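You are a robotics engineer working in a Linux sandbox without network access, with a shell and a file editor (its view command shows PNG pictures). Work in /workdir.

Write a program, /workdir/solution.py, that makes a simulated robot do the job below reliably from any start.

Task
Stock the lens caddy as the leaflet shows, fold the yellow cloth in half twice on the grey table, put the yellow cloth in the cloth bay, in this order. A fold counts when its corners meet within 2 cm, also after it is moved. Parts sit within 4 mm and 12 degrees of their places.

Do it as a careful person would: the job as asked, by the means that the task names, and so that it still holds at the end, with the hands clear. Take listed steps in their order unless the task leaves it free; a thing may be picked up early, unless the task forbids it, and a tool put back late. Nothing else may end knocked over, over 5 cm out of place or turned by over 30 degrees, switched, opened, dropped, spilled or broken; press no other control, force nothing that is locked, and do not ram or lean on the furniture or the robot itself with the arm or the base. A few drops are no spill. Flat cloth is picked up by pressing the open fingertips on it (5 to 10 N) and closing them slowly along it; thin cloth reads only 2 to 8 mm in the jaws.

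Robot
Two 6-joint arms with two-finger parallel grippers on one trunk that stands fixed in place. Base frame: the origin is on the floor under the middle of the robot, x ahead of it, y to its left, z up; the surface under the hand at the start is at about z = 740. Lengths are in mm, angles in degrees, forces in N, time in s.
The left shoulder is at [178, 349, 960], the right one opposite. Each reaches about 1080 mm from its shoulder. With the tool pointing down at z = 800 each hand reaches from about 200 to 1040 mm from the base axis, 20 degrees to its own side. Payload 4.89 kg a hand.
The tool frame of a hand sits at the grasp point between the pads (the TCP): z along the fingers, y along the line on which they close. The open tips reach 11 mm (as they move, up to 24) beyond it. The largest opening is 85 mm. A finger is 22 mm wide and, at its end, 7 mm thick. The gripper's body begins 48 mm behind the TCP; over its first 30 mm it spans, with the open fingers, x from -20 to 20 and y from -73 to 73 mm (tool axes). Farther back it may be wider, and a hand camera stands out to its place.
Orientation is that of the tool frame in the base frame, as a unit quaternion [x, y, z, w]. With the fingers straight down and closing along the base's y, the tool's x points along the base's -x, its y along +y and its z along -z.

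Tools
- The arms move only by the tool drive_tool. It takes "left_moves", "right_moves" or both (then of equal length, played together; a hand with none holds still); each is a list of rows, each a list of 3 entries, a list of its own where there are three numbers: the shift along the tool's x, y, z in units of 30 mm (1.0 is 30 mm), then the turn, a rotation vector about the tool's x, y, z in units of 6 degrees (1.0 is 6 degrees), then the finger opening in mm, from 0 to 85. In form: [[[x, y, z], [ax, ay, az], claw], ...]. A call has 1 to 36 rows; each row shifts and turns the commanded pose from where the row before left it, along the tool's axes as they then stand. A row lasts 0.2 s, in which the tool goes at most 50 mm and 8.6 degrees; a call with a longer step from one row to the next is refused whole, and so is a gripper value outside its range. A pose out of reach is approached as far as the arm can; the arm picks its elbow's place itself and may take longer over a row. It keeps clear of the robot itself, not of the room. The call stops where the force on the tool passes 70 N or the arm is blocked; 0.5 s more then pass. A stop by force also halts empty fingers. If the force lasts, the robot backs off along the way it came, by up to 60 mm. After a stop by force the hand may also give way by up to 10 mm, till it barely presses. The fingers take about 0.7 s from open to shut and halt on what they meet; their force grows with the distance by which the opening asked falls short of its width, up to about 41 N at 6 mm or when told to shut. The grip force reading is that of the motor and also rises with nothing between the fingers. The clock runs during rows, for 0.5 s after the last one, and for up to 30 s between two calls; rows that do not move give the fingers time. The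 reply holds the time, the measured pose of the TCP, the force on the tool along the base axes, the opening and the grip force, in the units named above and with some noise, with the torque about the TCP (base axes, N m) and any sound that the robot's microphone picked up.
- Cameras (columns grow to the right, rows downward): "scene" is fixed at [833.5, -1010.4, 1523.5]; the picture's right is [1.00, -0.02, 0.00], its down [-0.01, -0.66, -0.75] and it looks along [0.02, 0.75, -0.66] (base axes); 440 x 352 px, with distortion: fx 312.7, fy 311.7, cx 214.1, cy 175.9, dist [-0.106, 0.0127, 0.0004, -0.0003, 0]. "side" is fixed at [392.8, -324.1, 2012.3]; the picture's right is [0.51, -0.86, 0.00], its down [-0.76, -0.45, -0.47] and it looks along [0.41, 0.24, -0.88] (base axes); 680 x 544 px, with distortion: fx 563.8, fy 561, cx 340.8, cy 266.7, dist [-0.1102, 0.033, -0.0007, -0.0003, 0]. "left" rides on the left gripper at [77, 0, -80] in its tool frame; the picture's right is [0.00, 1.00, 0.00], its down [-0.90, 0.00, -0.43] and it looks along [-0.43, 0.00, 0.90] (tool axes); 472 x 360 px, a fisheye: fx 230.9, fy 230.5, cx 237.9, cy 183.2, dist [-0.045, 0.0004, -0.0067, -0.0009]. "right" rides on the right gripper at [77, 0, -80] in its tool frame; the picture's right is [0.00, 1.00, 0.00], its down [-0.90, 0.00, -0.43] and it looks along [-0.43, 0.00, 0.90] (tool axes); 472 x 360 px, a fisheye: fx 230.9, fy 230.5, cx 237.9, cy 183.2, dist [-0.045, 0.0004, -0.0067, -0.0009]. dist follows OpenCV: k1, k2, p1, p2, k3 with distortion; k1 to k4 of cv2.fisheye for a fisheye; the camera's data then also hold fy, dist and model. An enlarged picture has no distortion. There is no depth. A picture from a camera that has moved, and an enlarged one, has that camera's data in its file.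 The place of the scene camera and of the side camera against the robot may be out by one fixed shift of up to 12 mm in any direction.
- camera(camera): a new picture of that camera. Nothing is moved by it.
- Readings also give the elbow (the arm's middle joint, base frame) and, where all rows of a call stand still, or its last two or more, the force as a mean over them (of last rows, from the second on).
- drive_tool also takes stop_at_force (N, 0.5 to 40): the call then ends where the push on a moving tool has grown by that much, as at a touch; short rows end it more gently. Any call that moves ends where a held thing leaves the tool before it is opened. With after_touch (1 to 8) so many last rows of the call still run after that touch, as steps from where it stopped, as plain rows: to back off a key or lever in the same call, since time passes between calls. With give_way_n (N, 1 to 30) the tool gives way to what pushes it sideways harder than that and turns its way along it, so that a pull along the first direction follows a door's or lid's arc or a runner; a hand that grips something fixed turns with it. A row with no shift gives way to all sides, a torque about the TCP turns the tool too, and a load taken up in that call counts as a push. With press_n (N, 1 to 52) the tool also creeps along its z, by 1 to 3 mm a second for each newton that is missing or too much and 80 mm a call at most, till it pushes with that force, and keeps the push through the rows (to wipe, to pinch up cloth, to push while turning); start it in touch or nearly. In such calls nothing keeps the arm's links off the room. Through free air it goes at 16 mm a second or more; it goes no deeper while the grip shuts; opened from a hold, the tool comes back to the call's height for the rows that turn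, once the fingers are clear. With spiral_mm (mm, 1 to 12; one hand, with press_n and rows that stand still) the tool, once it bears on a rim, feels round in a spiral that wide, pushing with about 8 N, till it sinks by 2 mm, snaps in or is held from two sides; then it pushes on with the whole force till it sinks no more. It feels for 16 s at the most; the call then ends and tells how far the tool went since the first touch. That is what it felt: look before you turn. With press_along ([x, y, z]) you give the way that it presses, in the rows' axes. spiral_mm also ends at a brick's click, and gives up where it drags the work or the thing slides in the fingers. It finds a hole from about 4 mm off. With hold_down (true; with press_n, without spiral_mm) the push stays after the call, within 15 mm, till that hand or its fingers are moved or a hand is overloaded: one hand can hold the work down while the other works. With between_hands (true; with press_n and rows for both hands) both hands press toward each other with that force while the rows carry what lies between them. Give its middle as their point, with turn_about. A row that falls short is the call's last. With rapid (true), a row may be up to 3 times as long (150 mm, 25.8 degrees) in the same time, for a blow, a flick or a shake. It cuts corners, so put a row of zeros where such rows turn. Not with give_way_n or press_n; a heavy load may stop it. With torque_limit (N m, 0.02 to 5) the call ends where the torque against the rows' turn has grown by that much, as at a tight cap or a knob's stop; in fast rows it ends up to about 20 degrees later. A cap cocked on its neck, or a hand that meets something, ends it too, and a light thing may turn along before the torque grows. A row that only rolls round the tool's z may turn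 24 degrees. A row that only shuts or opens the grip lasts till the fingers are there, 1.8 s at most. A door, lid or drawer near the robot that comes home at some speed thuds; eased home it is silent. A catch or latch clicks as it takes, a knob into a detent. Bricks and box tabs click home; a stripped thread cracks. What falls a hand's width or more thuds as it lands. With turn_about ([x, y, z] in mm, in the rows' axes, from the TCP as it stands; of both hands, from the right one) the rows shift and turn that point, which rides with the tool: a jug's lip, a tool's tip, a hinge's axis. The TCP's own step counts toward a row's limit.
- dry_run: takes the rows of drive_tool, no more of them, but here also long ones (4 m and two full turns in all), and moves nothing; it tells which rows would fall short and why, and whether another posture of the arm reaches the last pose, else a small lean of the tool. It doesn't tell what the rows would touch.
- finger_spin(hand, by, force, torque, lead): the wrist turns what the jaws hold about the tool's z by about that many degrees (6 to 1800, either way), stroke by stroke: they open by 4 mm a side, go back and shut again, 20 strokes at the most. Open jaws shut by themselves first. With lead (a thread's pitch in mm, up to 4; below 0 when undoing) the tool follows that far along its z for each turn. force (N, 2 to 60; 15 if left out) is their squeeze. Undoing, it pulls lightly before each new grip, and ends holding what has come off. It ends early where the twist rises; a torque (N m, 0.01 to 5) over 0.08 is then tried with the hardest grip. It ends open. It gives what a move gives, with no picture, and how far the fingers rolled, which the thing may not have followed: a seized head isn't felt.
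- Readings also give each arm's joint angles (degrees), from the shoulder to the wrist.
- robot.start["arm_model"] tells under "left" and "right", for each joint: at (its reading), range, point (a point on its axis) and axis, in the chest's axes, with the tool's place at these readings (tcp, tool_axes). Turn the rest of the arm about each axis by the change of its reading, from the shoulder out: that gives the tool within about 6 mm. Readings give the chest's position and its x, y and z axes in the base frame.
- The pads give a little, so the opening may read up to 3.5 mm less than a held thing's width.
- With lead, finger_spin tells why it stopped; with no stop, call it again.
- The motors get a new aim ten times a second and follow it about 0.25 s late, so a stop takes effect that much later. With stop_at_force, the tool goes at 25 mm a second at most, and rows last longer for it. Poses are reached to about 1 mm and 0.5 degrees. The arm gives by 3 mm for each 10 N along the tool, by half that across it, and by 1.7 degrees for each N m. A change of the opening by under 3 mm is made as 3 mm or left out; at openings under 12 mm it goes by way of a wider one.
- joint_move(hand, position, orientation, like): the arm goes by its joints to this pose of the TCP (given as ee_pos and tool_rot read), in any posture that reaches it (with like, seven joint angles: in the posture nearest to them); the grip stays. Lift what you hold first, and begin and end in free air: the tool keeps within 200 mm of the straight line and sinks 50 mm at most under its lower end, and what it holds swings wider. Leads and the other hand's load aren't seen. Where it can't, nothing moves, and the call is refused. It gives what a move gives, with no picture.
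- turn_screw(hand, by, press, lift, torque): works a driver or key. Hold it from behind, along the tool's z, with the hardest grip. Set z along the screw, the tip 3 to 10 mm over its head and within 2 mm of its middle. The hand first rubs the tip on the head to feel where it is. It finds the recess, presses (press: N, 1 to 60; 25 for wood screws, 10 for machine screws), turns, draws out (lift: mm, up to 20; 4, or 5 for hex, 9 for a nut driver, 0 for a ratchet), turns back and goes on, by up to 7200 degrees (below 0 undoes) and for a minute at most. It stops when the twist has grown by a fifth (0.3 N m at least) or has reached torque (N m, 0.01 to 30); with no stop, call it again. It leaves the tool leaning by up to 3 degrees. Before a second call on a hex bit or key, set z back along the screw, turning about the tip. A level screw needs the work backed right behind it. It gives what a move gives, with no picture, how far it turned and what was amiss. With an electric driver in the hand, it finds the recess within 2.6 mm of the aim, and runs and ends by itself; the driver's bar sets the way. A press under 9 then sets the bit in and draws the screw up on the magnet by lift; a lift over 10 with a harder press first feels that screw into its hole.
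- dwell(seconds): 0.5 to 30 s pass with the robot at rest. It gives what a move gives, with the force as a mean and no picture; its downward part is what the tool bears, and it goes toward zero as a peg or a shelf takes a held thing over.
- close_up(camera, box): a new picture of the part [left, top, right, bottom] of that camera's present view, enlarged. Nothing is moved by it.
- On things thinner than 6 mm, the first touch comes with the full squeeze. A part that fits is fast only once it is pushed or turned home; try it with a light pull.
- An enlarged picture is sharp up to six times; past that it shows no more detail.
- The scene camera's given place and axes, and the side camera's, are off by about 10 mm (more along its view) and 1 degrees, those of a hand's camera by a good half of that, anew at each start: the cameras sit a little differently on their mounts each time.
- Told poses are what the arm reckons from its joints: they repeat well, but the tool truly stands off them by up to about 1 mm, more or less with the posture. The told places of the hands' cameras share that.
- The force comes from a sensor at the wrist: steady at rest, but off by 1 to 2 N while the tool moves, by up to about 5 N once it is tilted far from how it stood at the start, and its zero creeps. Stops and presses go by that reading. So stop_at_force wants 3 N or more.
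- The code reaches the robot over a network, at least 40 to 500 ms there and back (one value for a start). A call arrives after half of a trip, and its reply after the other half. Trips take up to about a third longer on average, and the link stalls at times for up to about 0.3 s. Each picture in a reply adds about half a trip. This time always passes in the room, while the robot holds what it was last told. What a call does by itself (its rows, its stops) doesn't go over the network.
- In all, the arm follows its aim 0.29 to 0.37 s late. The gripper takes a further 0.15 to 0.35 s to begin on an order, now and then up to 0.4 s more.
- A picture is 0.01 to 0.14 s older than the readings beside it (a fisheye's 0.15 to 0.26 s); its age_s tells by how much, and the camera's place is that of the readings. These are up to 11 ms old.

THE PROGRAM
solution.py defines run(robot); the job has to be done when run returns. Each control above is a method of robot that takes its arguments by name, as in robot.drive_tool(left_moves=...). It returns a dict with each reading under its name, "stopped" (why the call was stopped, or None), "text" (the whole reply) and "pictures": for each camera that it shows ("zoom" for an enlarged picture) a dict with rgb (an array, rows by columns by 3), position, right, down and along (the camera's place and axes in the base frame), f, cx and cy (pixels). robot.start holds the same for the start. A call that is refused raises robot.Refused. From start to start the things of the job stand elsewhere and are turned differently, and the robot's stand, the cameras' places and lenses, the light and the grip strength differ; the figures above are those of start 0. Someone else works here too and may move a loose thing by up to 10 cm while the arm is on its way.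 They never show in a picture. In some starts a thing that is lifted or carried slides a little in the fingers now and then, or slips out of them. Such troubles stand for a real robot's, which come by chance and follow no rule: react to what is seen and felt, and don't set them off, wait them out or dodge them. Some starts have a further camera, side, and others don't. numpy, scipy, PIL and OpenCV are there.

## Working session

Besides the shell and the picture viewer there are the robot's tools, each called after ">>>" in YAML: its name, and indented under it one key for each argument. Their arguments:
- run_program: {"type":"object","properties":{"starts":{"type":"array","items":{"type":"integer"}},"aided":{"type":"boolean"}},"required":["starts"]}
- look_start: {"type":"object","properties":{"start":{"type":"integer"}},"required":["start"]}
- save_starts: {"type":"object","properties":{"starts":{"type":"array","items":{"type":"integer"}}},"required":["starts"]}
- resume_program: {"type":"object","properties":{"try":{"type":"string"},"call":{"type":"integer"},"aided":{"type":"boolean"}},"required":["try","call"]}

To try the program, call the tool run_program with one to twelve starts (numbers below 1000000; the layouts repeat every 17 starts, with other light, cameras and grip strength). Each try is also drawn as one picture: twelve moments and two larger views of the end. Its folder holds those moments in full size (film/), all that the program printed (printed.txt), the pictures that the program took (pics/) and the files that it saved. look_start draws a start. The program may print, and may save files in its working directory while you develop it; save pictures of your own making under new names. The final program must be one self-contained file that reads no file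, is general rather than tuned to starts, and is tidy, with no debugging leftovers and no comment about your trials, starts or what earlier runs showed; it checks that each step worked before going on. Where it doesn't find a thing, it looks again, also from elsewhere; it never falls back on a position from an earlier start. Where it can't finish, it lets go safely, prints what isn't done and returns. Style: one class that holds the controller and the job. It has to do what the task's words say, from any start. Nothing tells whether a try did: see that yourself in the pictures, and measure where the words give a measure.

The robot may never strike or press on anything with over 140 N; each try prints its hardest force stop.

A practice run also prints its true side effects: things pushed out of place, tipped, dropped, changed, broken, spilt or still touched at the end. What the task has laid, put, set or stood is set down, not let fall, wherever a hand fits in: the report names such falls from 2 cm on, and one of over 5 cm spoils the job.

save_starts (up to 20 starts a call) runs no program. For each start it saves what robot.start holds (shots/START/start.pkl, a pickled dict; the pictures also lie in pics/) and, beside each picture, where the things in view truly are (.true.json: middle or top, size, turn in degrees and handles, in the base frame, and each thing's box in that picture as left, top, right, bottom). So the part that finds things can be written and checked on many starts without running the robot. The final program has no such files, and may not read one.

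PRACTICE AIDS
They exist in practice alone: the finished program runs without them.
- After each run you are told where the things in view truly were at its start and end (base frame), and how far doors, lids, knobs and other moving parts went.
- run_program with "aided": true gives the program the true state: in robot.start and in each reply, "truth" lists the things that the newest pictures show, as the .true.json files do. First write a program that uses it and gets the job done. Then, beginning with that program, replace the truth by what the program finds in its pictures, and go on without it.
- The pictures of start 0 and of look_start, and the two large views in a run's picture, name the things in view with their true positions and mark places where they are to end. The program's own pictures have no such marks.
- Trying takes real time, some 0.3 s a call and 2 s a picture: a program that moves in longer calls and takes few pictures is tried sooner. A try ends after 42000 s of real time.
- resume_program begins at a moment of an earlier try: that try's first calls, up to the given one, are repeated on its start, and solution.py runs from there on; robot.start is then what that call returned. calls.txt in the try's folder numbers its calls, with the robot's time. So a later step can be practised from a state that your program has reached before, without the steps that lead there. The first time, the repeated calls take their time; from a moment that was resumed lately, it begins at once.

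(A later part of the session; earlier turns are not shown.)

View /tmp/a.png

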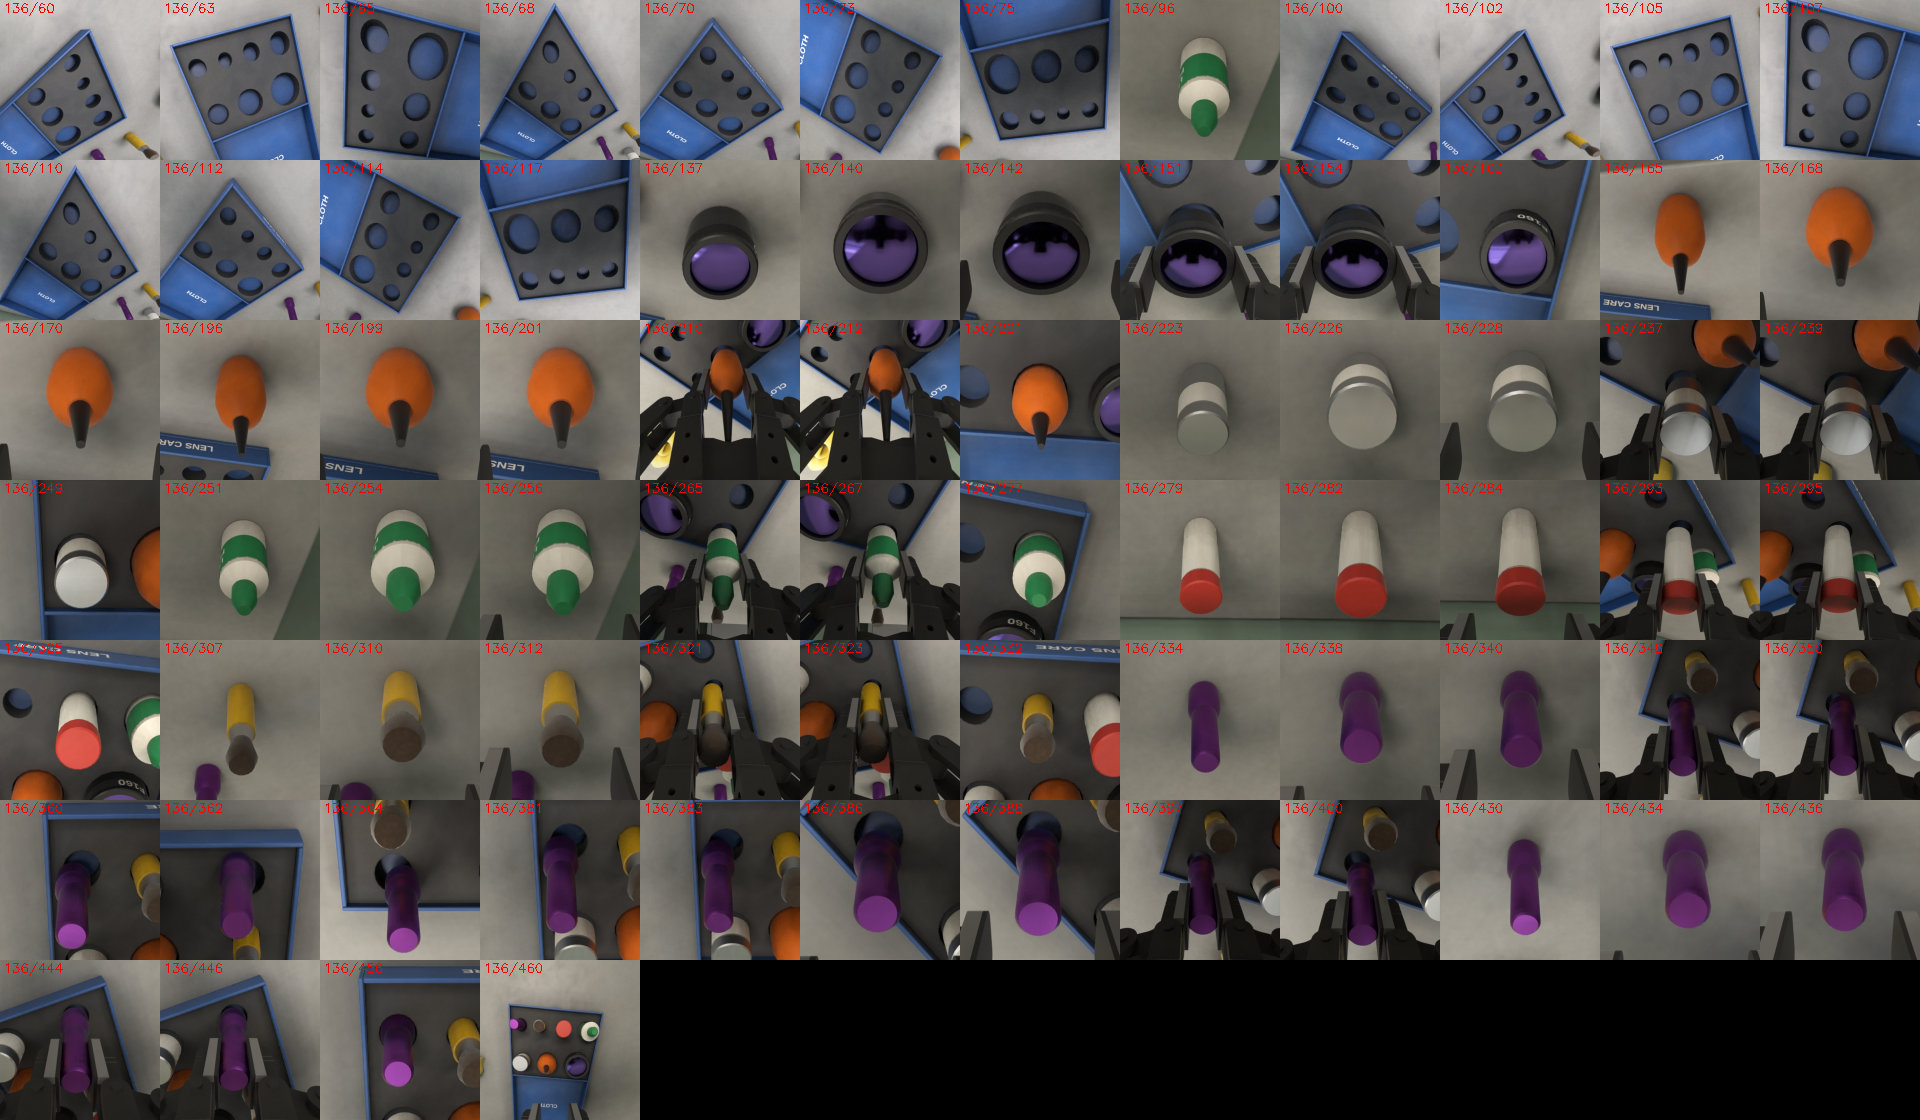

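View /tmp/b.png

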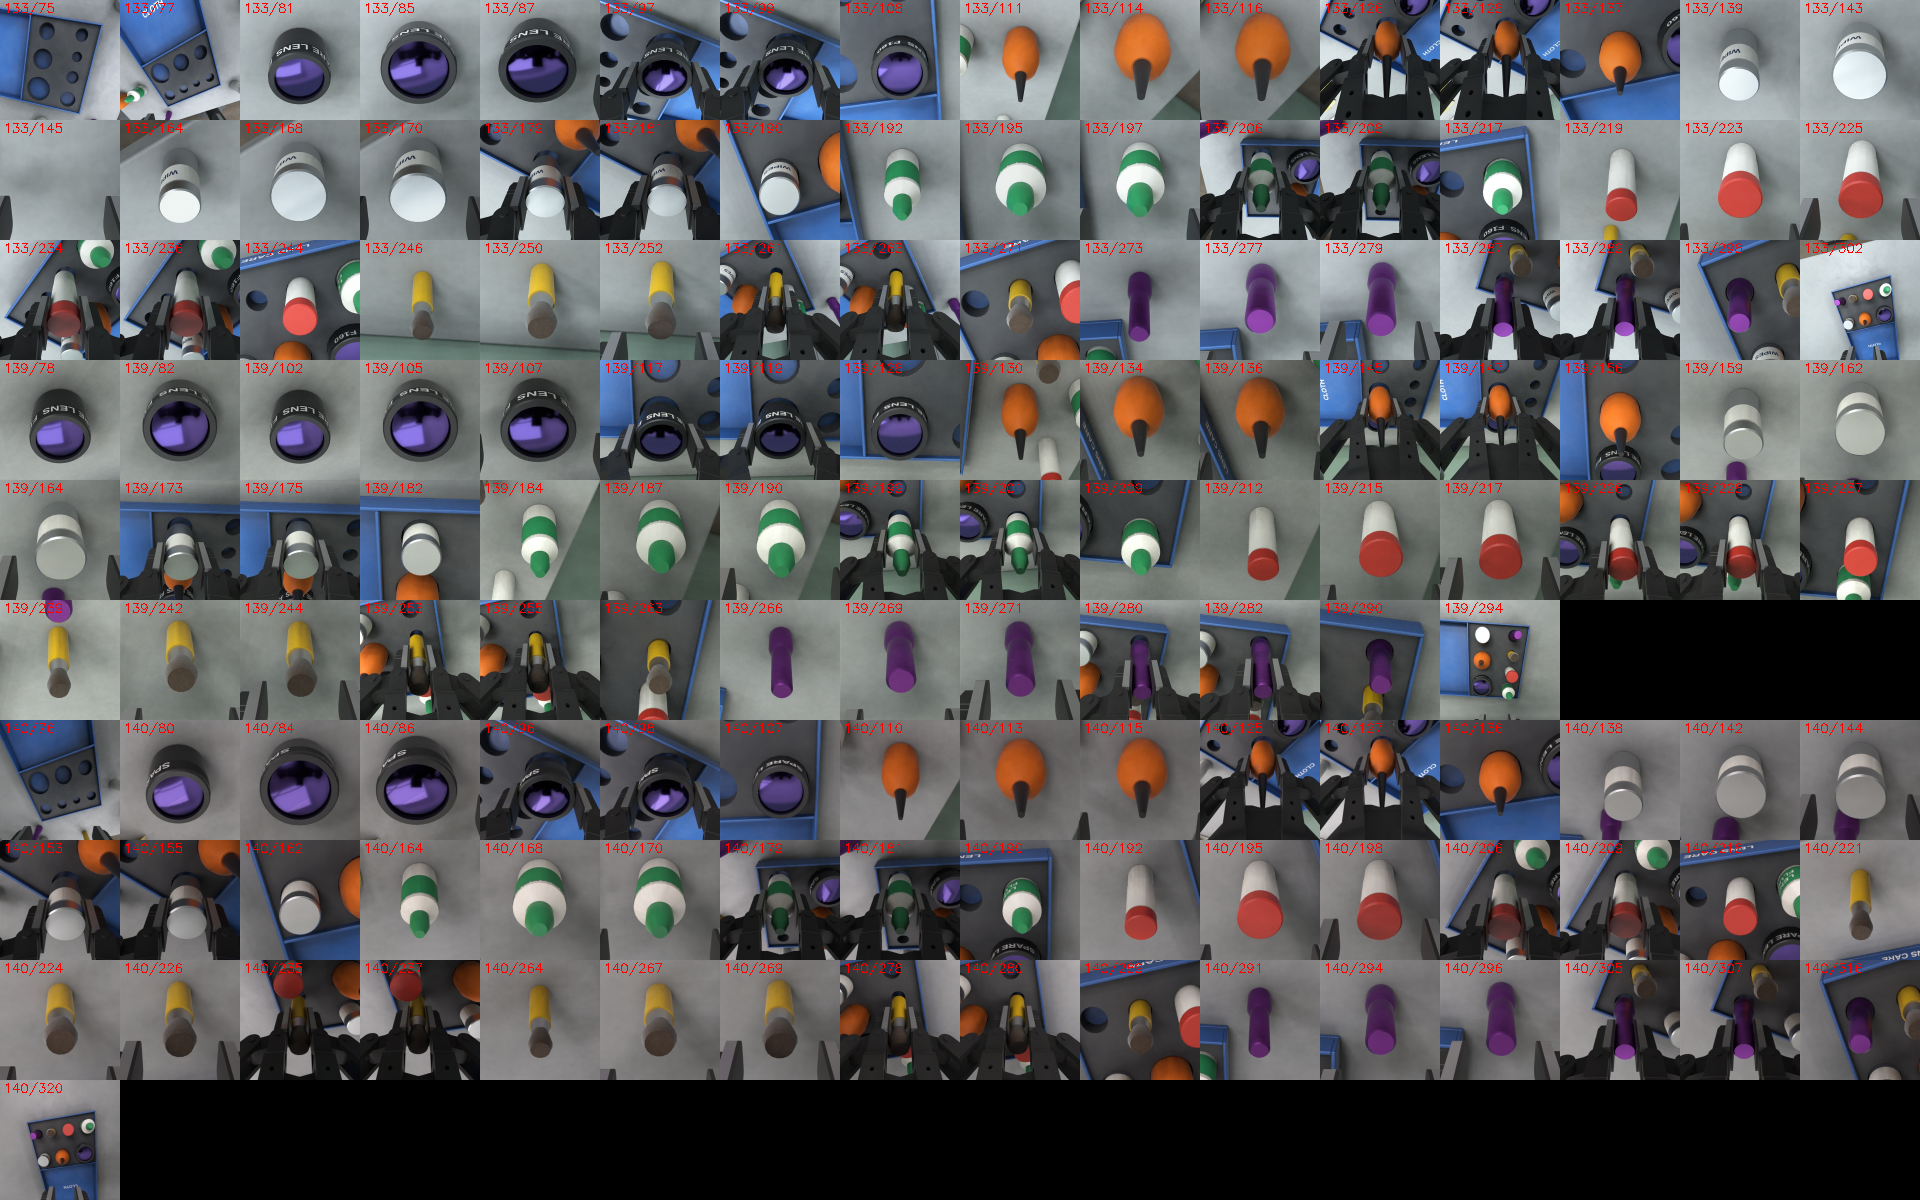

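View /tmp/c.png

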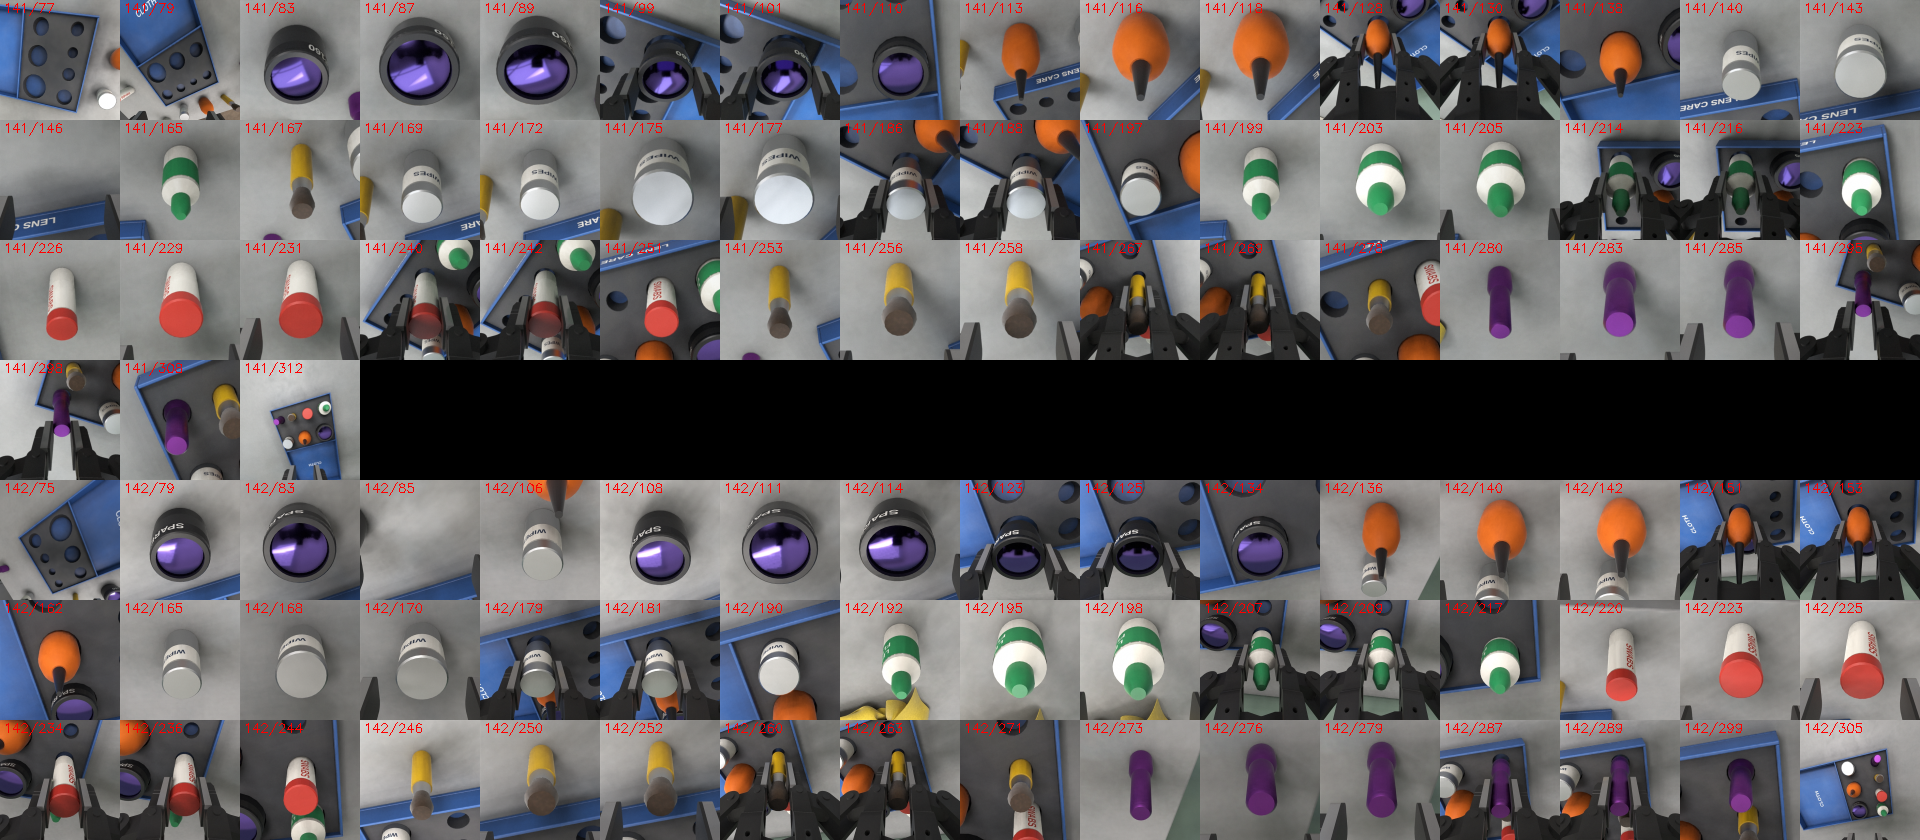

